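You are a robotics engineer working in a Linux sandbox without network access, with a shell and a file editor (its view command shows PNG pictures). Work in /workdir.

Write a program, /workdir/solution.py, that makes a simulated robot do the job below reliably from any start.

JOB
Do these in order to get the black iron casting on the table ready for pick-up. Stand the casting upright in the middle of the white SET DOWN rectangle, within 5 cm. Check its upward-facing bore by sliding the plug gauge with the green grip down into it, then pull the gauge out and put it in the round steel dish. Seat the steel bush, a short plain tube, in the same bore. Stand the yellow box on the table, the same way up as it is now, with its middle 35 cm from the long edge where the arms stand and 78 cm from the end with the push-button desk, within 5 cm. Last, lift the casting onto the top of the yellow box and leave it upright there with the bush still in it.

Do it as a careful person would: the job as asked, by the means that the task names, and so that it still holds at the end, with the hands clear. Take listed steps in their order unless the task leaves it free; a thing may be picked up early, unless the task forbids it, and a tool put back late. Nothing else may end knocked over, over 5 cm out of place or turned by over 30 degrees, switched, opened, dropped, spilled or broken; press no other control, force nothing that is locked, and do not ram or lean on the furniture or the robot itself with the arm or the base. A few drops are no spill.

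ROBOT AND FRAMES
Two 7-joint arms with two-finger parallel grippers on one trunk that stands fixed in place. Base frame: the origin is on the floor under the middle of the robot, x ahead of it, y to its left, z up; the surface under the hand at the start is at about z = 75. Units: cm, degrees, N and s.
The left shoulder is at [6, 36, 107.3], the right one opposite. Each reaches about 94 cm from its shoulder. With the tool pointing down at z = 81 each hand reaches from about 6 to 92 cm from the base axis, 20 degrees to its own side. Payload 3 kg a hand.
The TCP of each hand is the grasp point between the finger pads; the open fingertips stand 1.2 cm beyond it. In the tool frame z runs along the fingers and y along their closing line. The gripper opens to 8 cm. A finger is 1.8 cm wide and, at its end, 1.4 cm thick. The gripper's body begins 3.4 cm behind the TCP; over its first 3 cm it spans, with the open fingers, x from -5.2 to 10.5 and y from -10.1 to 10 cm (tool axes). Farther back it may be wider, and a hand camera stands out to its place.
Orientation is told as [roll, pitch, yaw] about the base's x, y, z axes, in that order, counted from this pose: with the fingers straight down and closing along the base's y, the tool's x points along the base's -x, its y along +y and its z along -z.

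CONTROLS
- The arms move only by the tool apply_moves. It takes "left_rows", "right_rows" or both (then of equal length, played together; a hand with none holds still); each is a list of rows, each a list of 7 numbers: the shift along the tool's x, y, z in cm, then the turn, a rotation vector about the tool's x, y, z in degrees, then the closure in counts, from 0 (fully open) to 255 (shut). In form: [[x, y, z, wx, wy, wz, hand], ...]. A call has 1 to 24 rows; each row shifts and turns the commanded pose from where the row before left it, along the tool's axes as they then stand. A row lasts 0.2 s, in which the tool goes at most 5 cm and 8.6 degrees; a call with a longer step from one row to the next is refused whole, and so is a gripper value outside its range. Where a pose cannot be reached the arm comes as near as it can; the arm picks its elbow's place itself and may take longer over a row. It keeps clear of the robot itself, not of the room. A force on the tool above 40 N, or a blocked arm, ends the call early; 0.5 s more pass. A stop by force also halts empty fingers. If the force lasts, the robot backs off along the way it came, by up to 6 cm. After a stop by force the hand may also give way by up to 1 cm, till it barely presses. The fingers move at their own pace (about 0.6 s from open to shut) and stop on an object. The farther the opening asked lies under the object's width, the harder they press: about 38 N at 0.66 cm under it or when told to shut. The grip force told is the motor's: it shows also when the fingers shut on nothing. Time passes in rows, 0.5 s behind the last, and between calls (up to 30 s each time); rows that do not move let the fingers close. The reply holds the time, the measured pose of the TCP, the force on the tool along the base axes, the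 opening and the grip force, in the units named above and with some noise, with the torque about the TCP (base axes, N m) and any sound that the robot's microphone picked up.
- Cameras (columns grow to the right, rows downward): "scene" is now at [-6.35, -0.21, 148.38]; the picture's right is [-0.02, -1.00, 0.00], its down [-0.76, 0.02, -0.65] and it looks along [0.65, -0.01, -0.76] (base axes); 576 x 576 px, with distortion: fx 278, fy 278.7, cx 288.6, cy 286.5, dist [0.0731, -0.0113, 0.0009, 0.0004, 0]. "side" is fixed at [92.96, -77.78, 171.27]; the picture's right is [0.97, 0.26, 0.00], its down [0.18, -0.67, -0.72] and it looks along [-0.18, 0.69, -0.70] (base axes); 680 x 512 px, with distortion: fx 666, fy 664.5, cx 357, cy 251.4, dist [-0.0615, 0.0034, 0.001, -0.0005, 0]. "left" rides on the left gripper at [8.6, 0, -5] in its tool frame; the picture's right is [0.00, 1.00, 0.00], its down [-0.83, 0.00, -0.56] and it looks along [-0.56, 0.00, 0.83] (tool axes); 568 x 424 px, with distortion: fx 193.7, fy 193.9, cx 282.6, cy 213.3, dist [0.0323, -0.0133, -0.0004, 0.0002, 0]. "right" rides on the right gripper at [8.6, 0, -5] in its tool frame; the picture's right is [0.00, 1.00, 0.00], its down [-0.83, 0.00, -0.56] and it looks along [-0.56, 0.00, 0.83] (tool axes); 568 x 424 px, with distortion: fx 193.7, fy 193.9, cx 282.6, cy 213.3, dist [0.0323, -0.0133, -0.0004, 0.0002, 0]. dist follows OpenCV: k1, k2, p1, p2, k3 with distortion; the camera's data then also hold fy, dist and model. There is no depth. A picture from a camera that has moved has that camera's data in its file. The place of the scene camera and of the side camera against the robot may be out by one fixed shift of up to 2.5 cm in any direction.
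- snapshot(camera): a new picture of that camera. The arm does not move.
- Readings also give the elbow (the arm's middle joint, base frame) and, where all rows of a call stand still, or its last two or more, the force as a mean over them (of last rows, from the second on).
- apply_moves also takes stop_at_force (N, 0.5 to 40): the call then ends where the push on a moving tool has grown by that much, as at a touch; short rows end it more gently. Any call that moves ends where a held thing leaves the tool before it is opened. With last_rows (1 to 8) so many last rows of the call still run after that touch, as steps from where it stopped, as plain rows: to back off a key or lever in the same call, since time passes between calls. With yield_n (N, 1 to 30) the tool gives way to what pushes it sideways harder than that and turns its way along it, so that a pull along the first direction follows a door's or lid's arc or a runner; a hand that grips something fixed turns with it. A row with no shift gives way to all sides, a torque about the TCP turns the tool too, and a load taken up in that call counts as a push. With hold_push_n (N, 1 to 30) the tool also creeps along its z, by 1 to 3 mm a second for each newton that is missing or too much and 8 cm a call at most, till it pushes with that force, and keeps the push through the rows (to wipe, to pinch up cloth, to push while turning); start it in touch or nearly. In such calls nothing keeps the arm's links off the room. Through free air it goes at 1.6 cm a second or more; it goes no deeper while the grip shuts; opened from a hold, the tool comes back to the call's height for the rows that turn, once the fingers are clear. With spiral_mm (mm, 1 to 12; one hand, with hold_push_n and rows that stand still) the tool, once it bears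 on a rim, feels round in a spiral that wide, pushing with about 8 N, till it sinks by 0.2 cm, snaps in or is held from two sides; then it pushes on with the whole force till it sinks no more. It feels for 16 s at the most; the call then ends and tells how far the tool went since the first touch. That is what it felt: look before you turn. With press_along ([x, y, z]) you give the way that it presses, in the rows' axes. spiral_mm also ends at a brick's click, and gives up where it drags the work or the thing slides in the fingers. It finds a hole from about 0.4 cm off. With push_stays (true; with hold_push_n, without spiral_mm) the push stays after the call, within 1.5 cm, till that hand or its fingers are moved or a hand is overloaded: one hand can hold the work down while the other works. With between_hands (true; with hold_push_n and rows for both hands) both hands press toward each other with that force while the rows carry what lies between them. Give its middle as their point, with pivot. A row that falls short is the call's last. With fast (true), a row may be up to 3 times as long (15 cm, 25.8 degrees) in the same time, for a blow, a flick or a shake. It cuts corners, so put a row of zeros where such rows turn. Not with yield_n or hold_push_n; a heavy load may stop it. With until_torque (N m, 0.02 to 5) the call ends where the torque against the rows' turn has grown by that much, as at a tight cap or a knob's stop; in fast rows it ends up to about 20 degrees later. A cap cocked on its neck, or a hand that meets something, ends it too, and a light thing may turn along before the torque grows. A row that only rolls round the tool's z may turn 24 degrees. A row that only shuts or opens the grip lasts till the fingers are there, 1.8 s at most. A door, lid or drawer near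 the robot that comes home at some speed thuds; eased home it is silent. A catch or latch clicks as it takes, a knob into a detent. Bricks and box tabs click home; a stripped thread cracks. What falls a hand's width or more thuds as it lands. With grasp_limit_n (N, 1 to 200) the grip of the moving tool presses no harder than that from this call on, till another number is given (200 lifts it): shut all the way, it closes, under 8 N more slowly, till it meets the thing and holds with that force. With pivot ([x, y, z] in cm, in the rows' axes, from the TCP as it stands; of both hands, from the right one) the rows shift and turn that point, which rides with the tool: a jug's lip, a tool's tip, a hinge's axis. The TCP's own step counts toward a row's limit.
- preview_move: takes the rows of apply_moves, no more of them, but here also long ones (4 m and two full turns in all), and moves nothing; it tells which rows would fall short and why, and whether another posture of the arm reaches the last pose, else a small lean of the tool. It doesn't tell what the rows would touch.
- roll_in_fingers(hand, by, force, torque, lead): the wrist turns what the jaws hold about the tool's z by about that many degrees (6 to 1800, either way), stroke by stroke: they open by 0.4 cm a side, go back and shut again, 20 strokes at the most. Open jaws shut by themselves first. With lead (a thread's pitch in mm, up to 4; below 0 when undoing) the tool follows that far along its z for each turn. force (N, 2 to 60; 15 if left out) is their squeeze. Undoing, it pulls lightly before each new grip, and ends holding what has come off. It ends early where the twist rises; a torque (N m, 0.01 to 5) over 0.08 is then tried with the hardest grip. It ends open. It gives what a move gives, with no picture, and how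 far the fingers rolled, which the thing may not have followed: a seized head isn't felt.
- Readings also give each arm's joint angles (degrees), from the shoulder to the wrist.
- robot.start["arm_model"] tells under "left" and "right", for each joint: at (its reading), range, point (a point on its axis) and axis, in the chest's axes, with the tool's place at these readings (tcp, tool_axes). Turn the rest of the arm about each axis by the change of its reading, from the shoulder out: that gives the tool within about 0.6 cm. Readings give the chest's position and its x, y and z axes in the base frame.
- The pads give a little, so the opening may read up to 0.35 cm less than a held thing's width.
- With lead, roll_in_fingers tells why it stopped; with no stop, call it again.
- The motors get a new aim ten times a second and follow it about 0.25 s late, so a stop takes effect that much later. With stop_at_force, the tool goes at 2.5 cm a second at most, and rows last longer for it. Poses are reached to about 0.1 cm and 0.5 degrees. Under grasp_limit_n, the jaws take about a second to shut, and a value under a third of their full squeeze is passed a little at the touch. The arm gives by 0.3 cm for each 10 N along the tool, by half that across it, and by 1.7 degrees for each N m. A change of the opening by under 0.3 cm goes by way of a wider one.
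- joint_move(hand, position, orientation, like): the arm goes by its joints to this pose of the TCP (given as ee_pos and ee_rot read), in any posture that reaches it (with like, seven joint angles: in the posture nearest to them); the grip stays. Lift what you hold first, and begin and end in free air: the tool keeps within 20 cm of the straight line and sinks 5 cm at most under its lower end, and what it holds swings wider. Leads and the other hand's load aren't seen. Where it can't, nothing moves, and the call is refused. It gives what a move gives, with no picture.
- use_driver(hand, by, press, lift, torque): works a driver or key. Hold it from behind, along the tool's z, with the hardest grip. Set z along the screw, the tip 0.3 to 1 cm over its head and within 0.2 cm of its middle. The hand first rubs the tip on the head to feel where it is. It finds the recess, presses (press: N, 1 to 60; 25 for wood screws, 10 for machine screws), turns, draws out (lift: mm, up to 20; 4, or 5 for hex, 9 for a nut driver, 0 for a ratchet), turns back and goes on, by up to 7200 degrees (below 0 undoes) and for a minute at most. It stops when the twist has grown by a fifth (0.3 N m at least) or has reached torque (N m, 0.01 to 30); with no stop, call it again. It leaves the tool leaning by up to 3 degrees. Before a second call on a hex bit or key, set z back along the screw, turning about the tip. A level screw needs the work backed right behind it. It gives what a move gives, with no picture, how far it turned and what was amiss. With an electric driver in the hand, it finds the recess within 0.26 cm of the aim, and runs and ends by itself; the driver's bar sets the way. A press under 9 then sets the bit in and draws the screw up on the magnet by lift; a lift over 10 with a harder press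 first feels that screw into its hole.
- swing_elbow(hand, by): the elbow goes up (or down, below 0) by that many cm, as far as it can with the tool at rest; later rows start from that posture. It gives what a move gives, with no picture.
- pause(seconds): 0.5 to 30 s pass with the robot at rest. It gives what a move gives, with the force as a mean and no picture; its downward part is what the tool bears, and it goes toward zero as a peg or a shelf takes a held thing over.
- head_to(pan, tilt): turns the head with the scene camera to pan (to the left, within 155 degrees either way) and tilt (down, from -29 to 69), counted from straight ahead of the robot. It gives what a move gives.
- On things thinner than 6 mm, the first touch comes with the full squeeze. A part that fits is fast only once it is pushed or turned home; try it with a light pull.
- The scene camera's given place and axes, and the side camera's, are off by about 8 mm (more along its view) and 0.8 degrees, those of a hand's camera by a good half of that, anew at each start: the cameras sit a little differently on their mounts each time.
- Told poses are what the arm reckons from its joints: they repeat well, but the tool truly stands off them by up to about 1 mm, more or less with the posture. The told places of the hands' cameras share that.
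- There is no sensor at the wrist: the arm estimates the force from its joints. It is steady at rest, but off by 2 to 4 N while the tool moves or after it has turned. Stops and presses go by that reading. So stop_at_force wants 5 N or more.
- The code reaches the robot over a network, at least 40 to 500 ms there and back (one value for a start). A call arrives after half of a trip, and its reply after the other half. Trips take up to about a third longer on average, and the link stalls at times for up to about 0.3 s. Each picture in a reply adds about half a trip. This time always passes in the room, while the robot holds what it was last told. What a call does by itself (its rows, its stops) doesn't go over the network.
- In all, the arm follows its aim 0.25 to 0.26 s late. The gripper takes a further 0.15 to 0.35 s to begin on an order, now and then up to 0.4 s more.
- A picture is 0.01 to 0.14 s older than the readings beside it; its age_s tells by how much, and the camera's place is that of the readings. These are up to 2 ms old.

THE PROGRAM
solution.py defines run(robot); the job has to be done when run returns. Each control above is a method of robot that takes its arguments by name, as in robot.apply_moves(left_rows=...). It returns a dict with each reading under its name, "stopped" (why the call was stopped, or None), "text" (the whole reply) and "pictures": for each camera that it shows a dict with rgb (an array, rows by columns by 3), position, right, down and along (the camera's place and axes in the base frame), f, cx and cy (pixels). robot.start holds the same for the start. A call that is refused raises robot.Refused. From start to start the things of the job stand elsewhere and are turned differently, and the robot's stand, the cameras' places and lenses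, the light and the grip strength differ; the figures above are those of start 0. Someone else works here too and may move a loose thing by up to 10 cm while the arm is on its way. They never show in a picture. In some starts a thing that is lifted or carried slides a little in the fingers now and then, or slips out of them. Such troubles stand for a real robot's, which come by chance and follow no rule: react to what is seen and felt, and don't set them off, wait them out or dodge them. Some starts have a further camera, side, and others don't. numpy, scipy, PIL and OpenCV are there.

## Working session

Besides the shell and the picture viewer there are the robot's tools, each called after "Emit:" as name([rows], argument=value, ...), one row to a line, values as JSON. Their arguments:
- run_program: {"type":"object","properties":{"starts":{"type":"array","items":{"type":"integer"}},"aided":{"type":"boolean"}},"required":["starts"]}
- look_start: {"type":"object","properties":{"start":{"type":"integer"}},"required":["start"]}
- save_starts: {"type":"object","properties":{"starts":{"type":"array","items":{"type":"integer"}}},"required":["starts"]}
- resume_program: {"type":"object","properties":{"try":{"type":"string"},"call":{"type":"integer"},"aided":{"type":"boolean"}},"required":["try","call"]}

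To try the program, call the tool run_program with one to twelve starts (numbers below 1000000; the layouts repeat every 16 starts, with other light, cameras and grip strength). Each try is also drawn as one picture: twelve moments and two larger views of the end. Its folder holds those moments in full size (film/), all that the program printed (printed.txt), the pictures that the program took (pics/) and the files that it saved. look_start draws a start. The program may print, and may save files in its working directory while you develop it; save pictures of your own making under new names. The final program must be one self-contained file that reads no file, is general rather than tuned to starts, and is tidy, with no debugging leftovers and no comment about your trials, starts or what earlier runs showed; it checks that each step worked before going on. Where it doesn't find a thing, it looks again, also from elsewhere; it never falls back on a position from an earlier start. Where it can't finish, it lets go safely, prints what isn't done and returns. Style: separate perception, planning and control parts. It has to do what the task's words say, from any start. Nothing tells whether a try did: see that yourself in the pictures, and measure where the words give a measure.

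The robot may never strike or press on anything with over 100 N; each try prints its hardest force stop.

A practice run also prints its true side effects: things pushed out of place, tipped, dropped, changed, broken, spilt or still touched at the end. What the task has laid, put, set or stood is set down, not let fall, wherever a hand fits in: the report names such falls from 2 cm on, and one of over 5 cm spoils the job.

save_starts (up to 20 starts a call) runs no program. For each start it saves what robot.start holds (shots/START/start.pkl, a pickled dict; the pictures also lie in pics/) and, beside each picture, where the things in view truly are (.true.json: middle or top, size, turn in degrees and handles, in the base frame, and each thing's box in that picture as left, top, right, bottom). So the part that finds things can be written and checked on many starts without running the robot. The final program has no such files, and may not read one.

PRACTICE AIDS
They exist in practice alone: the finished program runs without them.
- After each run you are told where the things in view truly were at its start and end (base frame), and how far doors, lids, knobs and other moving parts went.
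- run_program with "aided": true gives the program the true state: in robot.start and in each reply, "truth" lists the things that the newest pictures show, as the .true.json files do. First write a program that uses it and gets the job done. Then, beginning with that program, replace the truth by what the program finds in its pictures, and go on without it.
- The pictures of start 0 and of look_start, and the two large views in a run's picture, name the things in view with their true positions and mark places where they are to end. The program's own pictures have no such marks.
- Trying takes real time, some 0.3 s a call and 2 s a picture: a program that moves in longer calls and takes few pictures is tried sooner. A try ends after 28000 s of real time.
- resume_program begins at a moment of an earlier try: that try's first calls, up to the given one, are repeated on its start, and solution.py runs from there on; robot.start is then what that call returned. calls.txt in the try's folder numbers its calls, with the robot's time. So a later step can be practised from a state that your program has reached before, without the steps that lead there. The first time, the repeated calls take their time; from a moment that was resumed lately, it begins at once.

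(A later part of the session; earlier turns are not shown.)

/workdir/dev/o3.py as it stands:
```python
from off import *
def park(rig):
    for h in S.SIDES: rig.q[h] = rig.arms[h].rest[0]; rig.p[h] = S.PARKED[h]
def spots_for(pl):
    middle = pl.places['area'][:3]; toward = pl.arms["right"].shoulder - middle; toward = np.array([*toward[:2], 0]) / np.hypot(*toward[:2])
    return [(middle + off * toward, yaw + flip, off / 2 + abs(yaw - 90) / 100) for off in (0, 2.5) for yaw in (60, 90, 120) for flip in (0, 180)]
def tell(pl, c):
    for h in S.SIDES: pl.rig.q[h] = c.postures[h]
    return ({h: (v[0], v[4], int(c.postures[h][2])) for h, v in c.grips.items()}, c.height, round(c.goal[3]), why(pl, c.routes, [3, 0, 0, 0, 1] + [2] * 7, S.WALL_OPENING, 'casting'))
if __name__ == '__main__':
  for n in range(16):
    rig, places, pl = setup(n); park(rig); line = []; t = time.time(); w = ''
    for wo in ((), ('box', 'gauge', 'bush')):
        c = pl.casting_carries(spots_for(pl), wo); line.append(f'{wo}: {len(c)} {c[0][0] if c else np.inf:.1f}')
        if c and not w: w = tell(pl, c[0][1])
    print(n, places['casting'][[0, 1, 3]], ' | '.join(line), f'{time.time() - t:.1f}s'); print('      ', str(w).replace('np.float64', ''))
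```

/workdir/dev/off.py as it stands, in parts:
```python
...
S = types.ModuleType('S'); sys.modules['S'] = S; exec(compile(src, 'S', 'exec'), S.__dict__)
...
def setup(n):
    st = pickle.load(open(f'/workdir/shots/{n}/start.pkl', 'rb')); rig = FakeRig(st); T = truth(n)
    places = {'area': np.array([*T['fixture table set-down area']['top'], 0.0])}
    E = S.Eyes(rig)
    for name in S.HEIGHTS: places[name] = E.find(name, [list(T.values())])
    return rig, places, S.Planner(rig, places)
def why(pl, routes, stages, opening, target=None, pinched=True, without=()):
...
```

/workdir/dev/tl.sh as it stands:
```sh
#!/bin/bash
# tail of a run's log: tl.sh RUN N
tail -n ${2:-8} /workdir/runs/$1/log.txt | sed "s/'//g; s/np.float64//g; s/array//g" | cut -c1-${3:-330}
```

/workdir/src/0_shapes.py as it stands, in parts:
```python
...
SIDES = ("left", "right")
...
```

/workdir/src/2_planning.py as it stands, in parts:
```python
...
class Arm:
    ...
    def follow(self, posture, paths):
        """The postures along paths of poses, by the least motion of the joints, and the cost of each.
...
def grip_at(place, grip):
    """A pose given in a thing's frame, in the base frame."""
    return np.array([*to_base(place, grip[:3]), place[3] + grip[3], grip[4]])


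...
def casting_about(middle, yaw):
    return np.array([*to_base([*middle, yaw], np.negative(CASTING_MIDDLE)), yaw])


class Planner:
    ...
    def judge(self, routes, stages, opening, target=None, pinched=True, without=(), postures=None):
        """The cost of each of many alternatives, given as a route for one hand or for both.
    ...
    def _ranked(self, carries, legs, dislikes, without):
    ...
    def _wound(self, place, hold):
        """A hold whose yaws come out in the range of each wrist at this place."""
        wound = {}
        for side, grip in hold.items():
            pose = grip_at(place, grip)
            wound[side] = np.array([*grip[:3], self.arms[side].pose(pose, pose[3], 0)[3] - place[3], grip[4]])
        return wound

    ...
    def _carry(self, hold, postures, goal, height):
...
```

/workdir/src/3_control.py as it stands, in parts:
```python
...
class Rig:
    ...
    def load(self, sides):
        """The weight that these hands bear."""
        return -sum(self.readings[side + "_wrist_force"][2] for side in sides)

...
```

```bash
cd /workdir/dev; cat > o5.py <<'EOF'
from o3 import *
import itertools
n=int(sys.argv[1])
rig, places, pl = setup(n); park(rig); start = places['casting']; print(places)
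for tall, low in (S.SIDES, S.SIDES[::-1]):
  for tt, lt in ((14,28),(20,22),(42,22)):
    hold = {tall: np.array([*S.TALL_WALL_GRIP, 0, tt]), low: np.array([*S.LOW_WALL_GRIP, 180, lt])}
    hold = pl._wound(start, hold)
    print('== tall', tall, tt, lt, {h: S.grip_at(start, g) for h, g in hold.items()})
    for i in range(4):
        c = pl._carry(hold, {h: pl.arms[h].rest[i] for h in S.SIDES}, start, 78)
        for h in S.SIDES: rig.q[h] = c.postures[h]
        w = why(pl, {h: r[:7] for h, r in c.routes.items()}, [3,0,0,0,1,2], S.WALL_OPENING, 'casting')
        print('  ', i, ' | '.join(x for x in w.split(' | ') if 'hand-casting' not in x)[:260])
EOF
python o5.py 4
```

```text
{'area': array([61., 17., 75.,  0.]), 'casting': array([ 33.1, -25.6,  75. ,  27. ]), 'gauge': array([  44.5,   17.2,   75. , -153. ]), 'bush': array([ 71.7,  -6.2,  75. , 110. ]), 'dish': array([  37.5,   30.6,   75. , -178. ]), 'box': array([ 71.9, -29. ,  75. ,  -1. ])}
== tall left 14 28 {'left': array([ 30.79, -21.73,  83.4 ,  27.  ,  14.  ]), 'right': array([ 39.14, -26.45,  79.2 , 207.  ,  28.  ])}
   0 left strain inf leg1 q[25, 28, 55, 100, -38, 72, 120] | right strain 0.5 leg4 q[51, 18, -31, 146, 8, 46, -195] | between -2.94 leg4 balls 10,8
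   1 left strain inf leg4 q[54, 32, 17, 107, -31, 48, 118] | right strain 0.0 leg0 q[29, -42, -34, 142, -23, 76, -32] | between 0.10 leg3 balls 13,9
   2 left strain 0.0 leg0 q[-18, -34, 25, 140, 15, 72, -46] | right strain 0.0 leg1 q[16, -9, 3, 132, -3, 84, -187] | between -1.72 leg1 balls 14,7
   3 left strain 0.1 leg4 q[-49, -78, 104, 103, 68, 67, 62] | right strain 0.1 leg1 q[-1, -9, 20, 132, -1, 84, -189] | between -2.09 leg1 balls 14,7
== tall left 20 22 {'left': array([ 30.79, -21.73,  83.4 ,  27.  ,  20.  ]), 'right': array([ 39.14, -26.45,  79.2 , 207.  ,  22.  ])}
   0 left strain inf leg1 q[15, 24, 65, 107, -43, 72, 117] | right strain 0.6 leg4 q[52, 16, -32, 150, 9, 39, -195] | between -3.37 leg5 balls 10,8
   1 left strain inf leg2 q[52, 21, 26, 100, -31, 68, 117] | right strain 0.0 leg0 q[29, -42, -34, 142, -23, 76, -32] | between -0.35 leg3 balls 13,9
   2 left strain 0.0 leg0 q[-18, -34, 25, 140, 15, 72, -46] | right strain 0.1 leg1 q[17, -14, 2, 138, -3, 78, -188] | between -1.71 leg3 balls 9,1
   3 left strain 0.3 leg4 q[-47, -82, 102, 102, 66, 67, 65] | right strain 0.2 leg1 q[0, -15, 18, 138, 1, 78, -191] | between -2.95 leg3 balls 9,1
== tall left 42 22 {'left': array([ 30.79, -21.73,  83.4 ,  27.  ,  42.  ]), 'right': array([ 39.14, -26.45,  79.2 , 207.  ,  22.  ])}
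   0 left strain 0.2 leg4 q[-55, -62, 122, 102, 11, 51, 100] | right strain 0.6 leg4 q[52, 16, -32, 150, 9, 39, -195] | between -3.77 leg3 balls 14,1
   1 left strain inf leg1 q[33, 13, 47, 114, -48, 72, 119] | right strain 0.0 leg0 q[29, -42, -34, 142, -23, 76, -32] | between -3.77 leg3 balls 14,1
   2 left strain 0.6 leg4 q[-44, -85, 105, 100, 44, 61, 81] | right strain 0.1 leg1 q[17, -14, 2, 138, -3, 78, -188] | between -6.23 leg2 balls 9,1
   3 left strain 2.4 leg4 q[-42, -96, 98, 98, 57, 69, 76] | right strain 0.2 leg1 q[0, -15, 18, 138, 1, 78, -191] | between -7.37 leg2 balls 9,1
== tall right 14 28 {'right': array([ 30.79, -21.73,  83.4 ,  27.  ,  14.  ]), 'left': array([  39.14,  -26.45,   79.2 , -153.  ,   28.  ])}
   0 left strain 0.0 leg0 q[11, -31, 1, 140, 1, 71, -34] | right strain inf leg1 q[12, -62, 6, 172, 10, 60, -19] | between 0.05 leg4 balls 9,13
   1 left strain 0.0 leg0 q[39, -33, -23, 140, -13, 72, -21] | right strain inf leg1 q[31, -63, -14, 172, -13, 60, -1] | between -0.16 leg4 balls 8,14
   2 left strain 0.0 leg1 q[22, 42, 43, 77, 1, 72, -96] | right strain inf leg1 q[-5, -69, 28, 173, 33, 66, -32] | between -4.49 leg4 balls 8,9
   3 left strain 0.1 leg1 q[-19, -1, 63, 122, 22, 54, -83] | right strain inf leg1 q[-12, -78, 39, 173, 46, 73, -37] | between 1.83 leg4 balls 9,13
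== tall right 20 22 {'right': array([ 30.79, -21.73,  83.4 ,  27.  ,  20.  ]), 'left': array([  39.14,  -26.45,   79.2 , -153.  ,   22.  ])}
   0 left strain 0.0 leg0 q[11, -31, 1, 140, 1, 71, -34] | right strain inf leg1 q[10, -65, 3, 173, 9, 59, -23] | between -0.15 leg4 balls 9,13
   1 left strain 0.0 leg0 q[39, -33, -23, 140, -13, 72, -21] | right strain inf leg1 q[28, -67, -17, 173, -15, 60, -5] | between -0.44 leg3 balls 9,13
   2 left strain 0.0 leg1 q[23, 41, 45, 79, -6, 71, -91] | right strain inf leg1 q[-9, -69, 21, 172, 30, 65, -40] | between -5.81 leg4 balls 8,9
   3 left strain 0.3 leg1 q[-21, -1, 66, 121, 17, 55, -78] | right strain inf leg1 q[-17, -77, 33, 173, 43, 72, -45] | between 2.05 leg4 balls 9,11
== tall right 42 22 {'right': array([ 30.79, -21.73,  83.4 ,  27.  ,  42.  ]), 'left': array([  39.14,  -26.45,   79.2 , -153.  ,   22.  ])}
   0 left strain 0.0 leg0 q[11, -31, 1, 140, 1, 71, -34] | right strain inf leg1 q[5, -67, -7, 173, 5, 57, -35] | right arm-area -8.88 leg4 ball4 | right arm-casting -4.26 leg3 ball4 | between -8.85 leg3 balls 10,8
   1 left strain 0.0 leg0 q[39, -33, -23, 140, -13, 72, -21] | right strain inf leg1 q[22, -72, -26, 172, -19, 59, -17] | right arm-area -8.71 leg3 ball4 | between -1.03 leg4 balls 15,15
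   2 left strain 0.0 leg1 q[23, 41, 45, 79, -6, 71, -91] | right strain inf leg1 q[-12, -74, 12, 175, 31, 61, -50] | right arm-area -5.33 leg2 ball4 | between 4.89 leg4 balls 15,16
   3 left strain 0.3 leg1 q[-21, -1, 66, 121, 17, 55, -78] | right strain inf leg1 q[-23, -76, 21, 174, 42, 68, -59] | right arm-area -8.33 leg4 ball4 | between -4.84 leg4 balls 9,15
```

```bash
cd /workdir; python -c "
import pickle
s=pickle.load(open('shots/4/start.pkl','rb'))
for h in ('left','right'): print(s['arm_model'][h]['range'])
"; cat runs/018_start4/printed.txt | head -20; head -c 3000 runs/018_start4/log.txt | tail -c 1200; dev/tl.sh 018_start4 8
```

```text
[[-164.0, 164.0], [-99.0, 99.0], [-164.0, 164.0], [6.0, 174.0], [-164.0, 164.0], [-33.0, 179.0], [-209.0, 119.0]]
[[-164.0, 164.0], [-99.0, 99.0], [-164.0, 164.0], [6.0, 174.0], [-164.0, 164.0], [-33.0, 179.0], [-209.0, 119.0]]
  STOP t63 stopped in row 1 (left hand): the arm was blocked (forearm on something outside); the commanded pose is now th
SETBACK in casting_to_area stopped in row 1 (left hand): the arm was blocked (forearm on something outside); the commanded pose is now the measured one
sh'] -> [ 71.7  -6.2  75.  110. ] (0.0s)
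find ['dish'] -> [  37.5   30.6   75.  -178. ] (0.0s)
find ['box'] -> [ 71.9 -29.   75.   -1. ] (0.0s)
survey [] -> None (0.3s)
STEP casting_to_area
   t47 travel ('l', [43.94, 27.96, 112.98], [-45.0, 0.0], 'F', [2, 1, -1], 'w', 7.99, 0, 'q', [-7, -32, 16, 140, 9, 71, -41]) 
casting_carries [] -> (98, (np.float64(7.5), {'left': array([-0.3,  4.5,  8.4,  0. , 26. ]), 'right': array([  5. ,  -3.5,   4.2, 180. ,  28. ])}, np.float64(88.5), array([ 60.65,  20.5 ,  75.  , -90.  ]))) (3.3s)
blockers [] -> () (3.3s)
in_reach [] -> True (0.0s)
   t59 set_opening ('l', [44.0, 28.01, 113.0], [-45.0, 0.0], 'F', [1, 2, 0], 'w', 3.79, 0, 'q', [-16, -33, 23, 140, 13, 72, -45]) ('r', [43.97, -31.95, 113.04], [45.0, 0.0], 'F', [0, -1, -1], 'w', 3.84, 0, 'q', [-17, -34, 20, 141, 11, 72, -49]) 
   t63 travel ('l', [43.87, 28.04, 112.94], [-45.0, -0.0], 'F', [0, 2, -1], 'w', 3.79, 0, 'q', [69, -46, -45, 138, -32, 80, -4]) ('r', [43.97, -31.88, 113.02], [45.0, -0.0], 'F', [-1, -2, -2], 'w', 3.84, 0, 'q', [-17, -34, 20, 140, 11, 72, -49]) stopped in row 1 (left hand): the arm was blocked (forearm on something outside); the commanded pose is now the measured one
survey [] -> None (0.3s)
STEP casting_to_area
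   t47 travel (l, [43.94, 27.96, 112.98], [-45.0, 0.0], F, [2, 1, -1], w, 7.99, 0, q, [-7, -32, 16, 140, 9, 71, -41]) 
casting_carries [] -> (98, ((7.5), {left: ([-0.3,  4.5,  8.4,  0. , 26. ]), right: ([  5. ,  -3.5,   4.2, 180. ,  28. ])}, (88.5), ([ 60.65,  20.5 ,  75.  , -90.  ]))) (3.3s)
blockers [] -> () (3.3s)
in_reach [] -> True (0.0s)
   t59 set_opening (l, [44.0, 28.01, 113.0], [-45.0, 0.0], F, [1, 2, 0], w, 3.79, 0, q, [-16, -33, 23, 140, 13, 72, -45]) (r, [43.97, -31.95, 113.04], [45.0, 0.0], F, [0, -1, -1], w, 3.84, 0, q, [-17, -34, 20, 141, 11, 72, -49]) 
   t63 travel (l, [43.87, 28.04, 112.94], [-45.0, -0.0], F, [0, 2, -1], w, 3.79, 0, q, [69, -46, -45, 138, -32, 80, -4]) (r, [43.97, -31.88, 113.02], [45.0, -0.0], F, [-1, -2, -2], w, 3.84, 0, q, [-17, -34, 20, 140, 11, 72, -49]) stopped in row 1 (left hand): the arm was blocked (forearm on something outside); the commanded pose
```

```bash
cd /workdir/dev; cat > o6.py <<'EOF'
from o3 import *
import itertools
n=int(sys.argv[1])
rig, places, pl = setup(n); park(rig); start = places['casting']
holds = [{tall: np.array([*S.TALL_WALL_GRIP, 0, tt]), low: np.array([*S.LOW_WALL_GRIP, 180, lt])} for tall, low in (S.SIDES, S.SIDES[::-1]) for tt, lt in S.WALL_TILTS+((8,28),(2,28))]
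lifts = [pl._carry(pl._wound(start, hold), dict(zip(S.SIDES, p)), start, 78) for hold in holds for p in itertools.product(*(pl.arms[h].rest for h in S.SIDES))]
R = pl._ranked(lifts, 6, np.zeros(len(lifts)), [])
print(len(R))
for cost, c in R[:12]:
    for h in S.SIDES: rig.q[h] = c.postures[h]
    print(round(cost,1), {h: (v[0], v[4], int(c.postures[h][2])) for h, v in c.grips.items()})
    w = why(pl, {h: r[:7] for h, r in c.routes.items()}, [3,0,0,0,1,2], S.WALL_OPENING, 'casting'); print('    ', ' | '.join(x for x in w.split(' | ') if 'hand-casting' not in x)[:260])
    for yaw in (-90,):
        c2 = pl._carry(c.grips, c.postures, S.casting_about(places['area'][:3], yaw), 78.5)
        w = why(pl, c2.routes, [3,0,0,0,1]+[2]*7, S.WALL_OPENING, 'casting'); print('    ', ' | '.join(x for x in w.split(' | ') if 'hand-casting' not in x)[:260])
EOF
python o6.py 4 | sed 's/np.float64//g'; cat p1.py | head -60
```

```text
1
6.4 {'left': ((-0.3), (8.0), -23), 'right': ((5.0), (28.0), -33)}
     left strain 1.5 leg4 q[56, 34, 13, 108, -23, 41, 112] | right strain 0.0 leg0 q[29, -42, -34, 142, -23, 76, -32] | between -1.66 leg3 balls 13,9
     left strain 1.5 leg4 q[56, 34, 13, 108, -23, 41, 112] | right strain inf leg9 q[168, -52, -128, 112, -21, 29, -68] | between -1.66 leg3 balls 13,9

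import pickle
np.set_printoptions(precision=2, suppress=True, linewidth=200)
def run(robot):
    job = Job(robot); rig = job.rig; pl = job.planner
    PARK = {"left": np.array([44.0, 28.0, 113.0, -45.0, 0.0]), "right": np.array([44.0, -32.0, 113.0, 45.0, 0.0])}
    rig.travel({h: [PARK[h]] for h in SIDES})
    for h in SIDES:
        print(h, rig.joints(h))
    for like in ([30, -30, -20, 136, -10, 73, -40], [10, -30, 0, 136, 0, 73, -40]):
      for h in SIDES:
        t = rig.readings['clock']
        try:
            rig.readings = robot.joint_move(hand=h, position=[float(v) for v in PARK[h][:3]], orientation=[0, 0, float(PARK[h][3])], like=like)
            print(h, rig.joints(h), rig.readings[h + '_ee_pos'], rig.readings[h + '_ee_rot'], rig.readings[h + '_elbow'], rig.readings['clock'] - t, [l for l in rig.readings['text'].split('\n') if not l.startswith(('left', 'right', 'chest', 'head', 'clock'))])
        except robot.Refused as e:
            print('refused', e)
    rng = np.random.default_rng(1); out = []
    for i in range(36):
        start = casting_about([rng.uniform(32, 56), rng.uniform(-30, 10), 75], -180 + 10 * i)
        pl.places['casting'] = start
        for tall, low in (SIDES, SIDES[::-1]):
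            if (1 if tall == 'left' else -1) * np.sin(np.radians(start[3])) > 0.45: continue
            for tt, lt in ((20, 22), (14, 28), (28, 22), (30, 28), (42, 22), (42, 28)):
                hold = pl._wound(start, {tall: np.array([*TALL_WALL_GRIP, 0, tt]), low: np.array([*LOW_WALL_GRIP, 180, lt])})
                c = pl._carry(hold, start, 80, 0)
                routes = {h: c.routes[h][:7] for h in SIDES}
                rows = {h + '_rows': rig._rows(h, routes[h][1:]) for h in SIDES}
                try: text = robot.preview_move(**rows)['text']
                except robot.Refused as e: text = 'REFUSED ' + str(e)
                out.append((start, tall, tt, lt, routes, text))
    pickle.dump((robot.start, {h: rig.joints(h) for h in SIDES}, out), open('prev.pkl', 'wb'))
```

```bash
cd /workdir/dev; cat > o7.py <<'EOF'
from o3 import *
import itertools
n=int(sys.argv[1])
rig, places, pl = setup(n); park(rig); start = places['casting']
rng=np.random.default_rng(0)
def postures(arm, pose, N=400):
    q0 = rng.uniform(arm.limits[:,0]*0.8, arm.limits[:,1]*0.8, (N,7)); q0[:,3]=rng.uniform(60,160,N); q0[:,5]=rng.uniform(10,120,N)
    q,c = arm.follow(q0, np.tile(pose,(N,12,1))); q,c=q[:,-1],c[:,-1]; q=q[np.isfinite(c)][np.argsort(c[np.isfinite(c)])]; out=[]
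    for x in q:
        if all(np.abs(x-y).max()>15 for y in out): out.append(x)
    return np.array(out)
for tall, low in (S.SIDES, S.SIDES[::-1]):
  for tt, lt in ((8,28),(14,28),(20,22)):
   for yaw in (-90,90,-60,60,120,-120):
    hold = pl._wound(start, {tall: np.array([*S.TALL_WALL_GRIP, 0, tt]), low: np.array([*S.LOW_WALL_GRIP, 180, lt])})
    if (tall=='left') != (yaw<0): continue
    c = pl._carry(hold, None, S.casting_about(places['area'][:3], yaw), 78.5)
    P = {h: postures(pl.arms[h], c.routes[h][4]) for h in S.SIDES}
    pairs = list(itertools.product(P['left'], P['right']))
    if not pairs: print(tall,tt,lt,'none',len(P['left']),len(P['right'])); continue
    cost = np.concatenate([pl.judge({h: [c.routes[h][4:]]*len(b) for h in S.SIDES}, [1]+[2]*7, 3.8, 'casting', postures={'left':[p[0] for p in b],'right':[p[1] for p in b]}) for b in [pairs[i:i+64] for i in range(0,len(pairs),64)]])
    i=cost.argmin(); print(tall,tt,lt,yaw,len(P['left']),len(P['right']),np.isfinite(cost).sum(),round(cost[i],1),np.round(pairs[i]).astype(int).tolist())
EOF
time python o7.py 4 | sed 's/np.float64//g'
```

```text
left 8 28 -90 15 24 21 3.6 [[98, 28, -32, 108, 9, 49, 90], [-71, 68, 90, 141, -58, 94, -142]]
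left 8 28 -60 14 21 21 3.7 [[96, 27, -30, 108, 7, 49, 91], [-71, 72, 90, 141, -60, 98, -140]]
left 8 28 -120 14 26 0 inf [[-65, -36, 128, 107, 25, 52, 79], [109, -49, -92, 143, -48, 81, -150]]
left 14 28 -90 13 22 37 2.8 [[114, 35, -49, 108, 15, 51, 87], [-71, 72, 90, 141, -60, 98, -140]]
left 14 28 -60 13 22 46 2.6 [[90, 26, -22, 108, -6, 50, 101], [-71, 56, 88, 142, -52, 86, -147]]
left 14 28 -120 12 23 0 inf [[-60, -40, 123, 107, 24, 53, 82], [109, -38, -93, 144, -40, 74, -156]]
left 20 22 -90 12 22 30 4.3 [[115, 36, -49, 107, 9, 51, 93], [-75, 74, 92, 145, -65, 95, -139]]
left 20 22 -60 12 22 31 3.7 [[114, 35, -48, 107, 7, 51, 94], [-76, 60, 91, 146, -58, 84, -144]]
left 20 22 -120 13 22 0 inf [[-47, -65, 103, 104, 48, 65, 69], [-76, 52, 91, 146, -53, 78, -148]]
right 8 28 none 14 0
right 8 28 none 14 0
right 8 28 none 15 0
right 14 28 90 15 4 0 inf [[14, 62, 58, 85, -25, 59, -85], [71, -14, -31, 155, 156, -25, -147]]
right 14 28 60 17 3 0 inf [[27, 50, 39, 86, -1, 55, -97], [74, -14, -34, 155, 154, -26, -144]]
right 14 28 120 15 2 0 inf [[-87, -60, 124, 81, 75, 84, -129], [-87, 20, 133, 158, 138, -29, -126]]
right 20 22 90 16 5 0 inf [[91, 54, -48, 82, 63, 75, -125], [68, -19, -22, 161, 141, -21, -127]]
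right 20 22 60 15 2 0 inf [[28, 49, 38, 86, -7, 54, -93], [61, -17, -18, 160, 147, -20, -134]]
right 20 22 120 14 4 0 inf [[60, 42, -4, 85, 29, 59, -112], [55, -17, -14, 159, 153, -19, -141]]
real	0m7.106s
user	0m7.114s
sys	0m0.192s
```

```bash
cd /workdir; dev/tl.sh 018_start5 9 400; echo; dev/tl.sh 018_start3 7 400; sed -n 1,12p runs/018_start5/calls.txt | cut -c1-200
```

```text
seat_bush [] -> None (2.3s)
STEP move_box
   t286 travel (l, [44.05, 27.92, 112.94], [-45.0, 0.0], F, [3, -3, -3], w, 3.75, 0, q, [32, -32, -18, 140, -10, 71, -24]) 
   t291 travel (r, [74.21, -38.97, 117.47], [30.0, 10.0], F, [0, 0, 0], w, 3.2, 0, q, [3, 18, -9, 82, 8, 73, -37]) 
   t295 travel (r, [77.26, -27.53, 117.48], [-60.0, 10.0], F, [2, 1, 3], w, 3.2, 0, q, [20, 31, -17, 62, 0, 84, 66]) 
find [box, 75.0] -> [ 81.4 -34.9  75.  180. ] (0.0s)
box_slide [] -> (right, ([ -5.2,  11.5,  21.3, 180. ,  12. ]), 2.0) (0.2s)
   t298 set_opening (r, [77.26, -27.56, 117.48], [-60.0, 10.0], F, [3, 1, 3], w, 4.2, 0, q, [20, 31, -17, 62, 0, 84, 66]) 
   t302 travel (r, [84.32, -45.29, 117.37], [-0.0, 12.0], F, [2, 1, 2], w, 4.2, 0, q, [-5, 53, -7, 25, 7, 90, -5]) the right hand fell short

   t81 travel (l, [62.48, -15.97, 96.69], [-180.0, -50.0], F, [5, -1, 8], w, 4.19, 0, q, [34, 36, 15, 92, -80, 41, -76]) 
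   t84 feel (l, [65.97, -15.95, 93.8], [-180.0, -50.0], F, [-1, -2, 2], w, 4.19, 0, q, [34, 43, 14, 86, -81, 40, -78]) 
   t86 set_opening (l, [65.95, -15.97, 93.81], [-180.0, -50.0], F, [1, -3, 2], w, 0.19, 26, q, [34, 43, 14, 86, -81, 40, -78]) 
   t88 travel (l, [68.47, -21.92, 93.82], [-180.0, -50.0], F, [0, 2, 1], w, 0.19, 26, q, [37, 55, 16, 65, -75, 45, -87]) 
   t90 set_opening (l, [68.42, -21.99, 93.79], [-180.0, -50.0], F, [-2, -1, 1], w, 4.19, 0, q, [37, 55, 16, 65, -75, 45, -87]) 
   t92 travel (l, [61.6, -21.94, 99.56], [-180.0, -50.0], F, [0, -1, 0], w, 4.19, 0, q, [39, 41, 17, 81, -74, 48, -83]) 
   t93 travel (l, [61.56, -21.96, 100.0], [-45.0, 0.0], F, [0, -1, 0], w, 4.19, 0, q, [38, 40, 17, 81, -74, 48, -83]) the left hand fell short
1 2.6 s apply_moves
2 5.8 s apply_moves
3 6.4 s snapshot
4 9.2 s apply_moves
5 9.7 s snapshot
6 13.2 s apply_moves
7 13.7 s snapshot
8 17.1 s apply_moves
9 17.5 s snapshot
10 22.5 s apply_moves
11 24.5 s joint_move
12 29.2 s apply_moves
```

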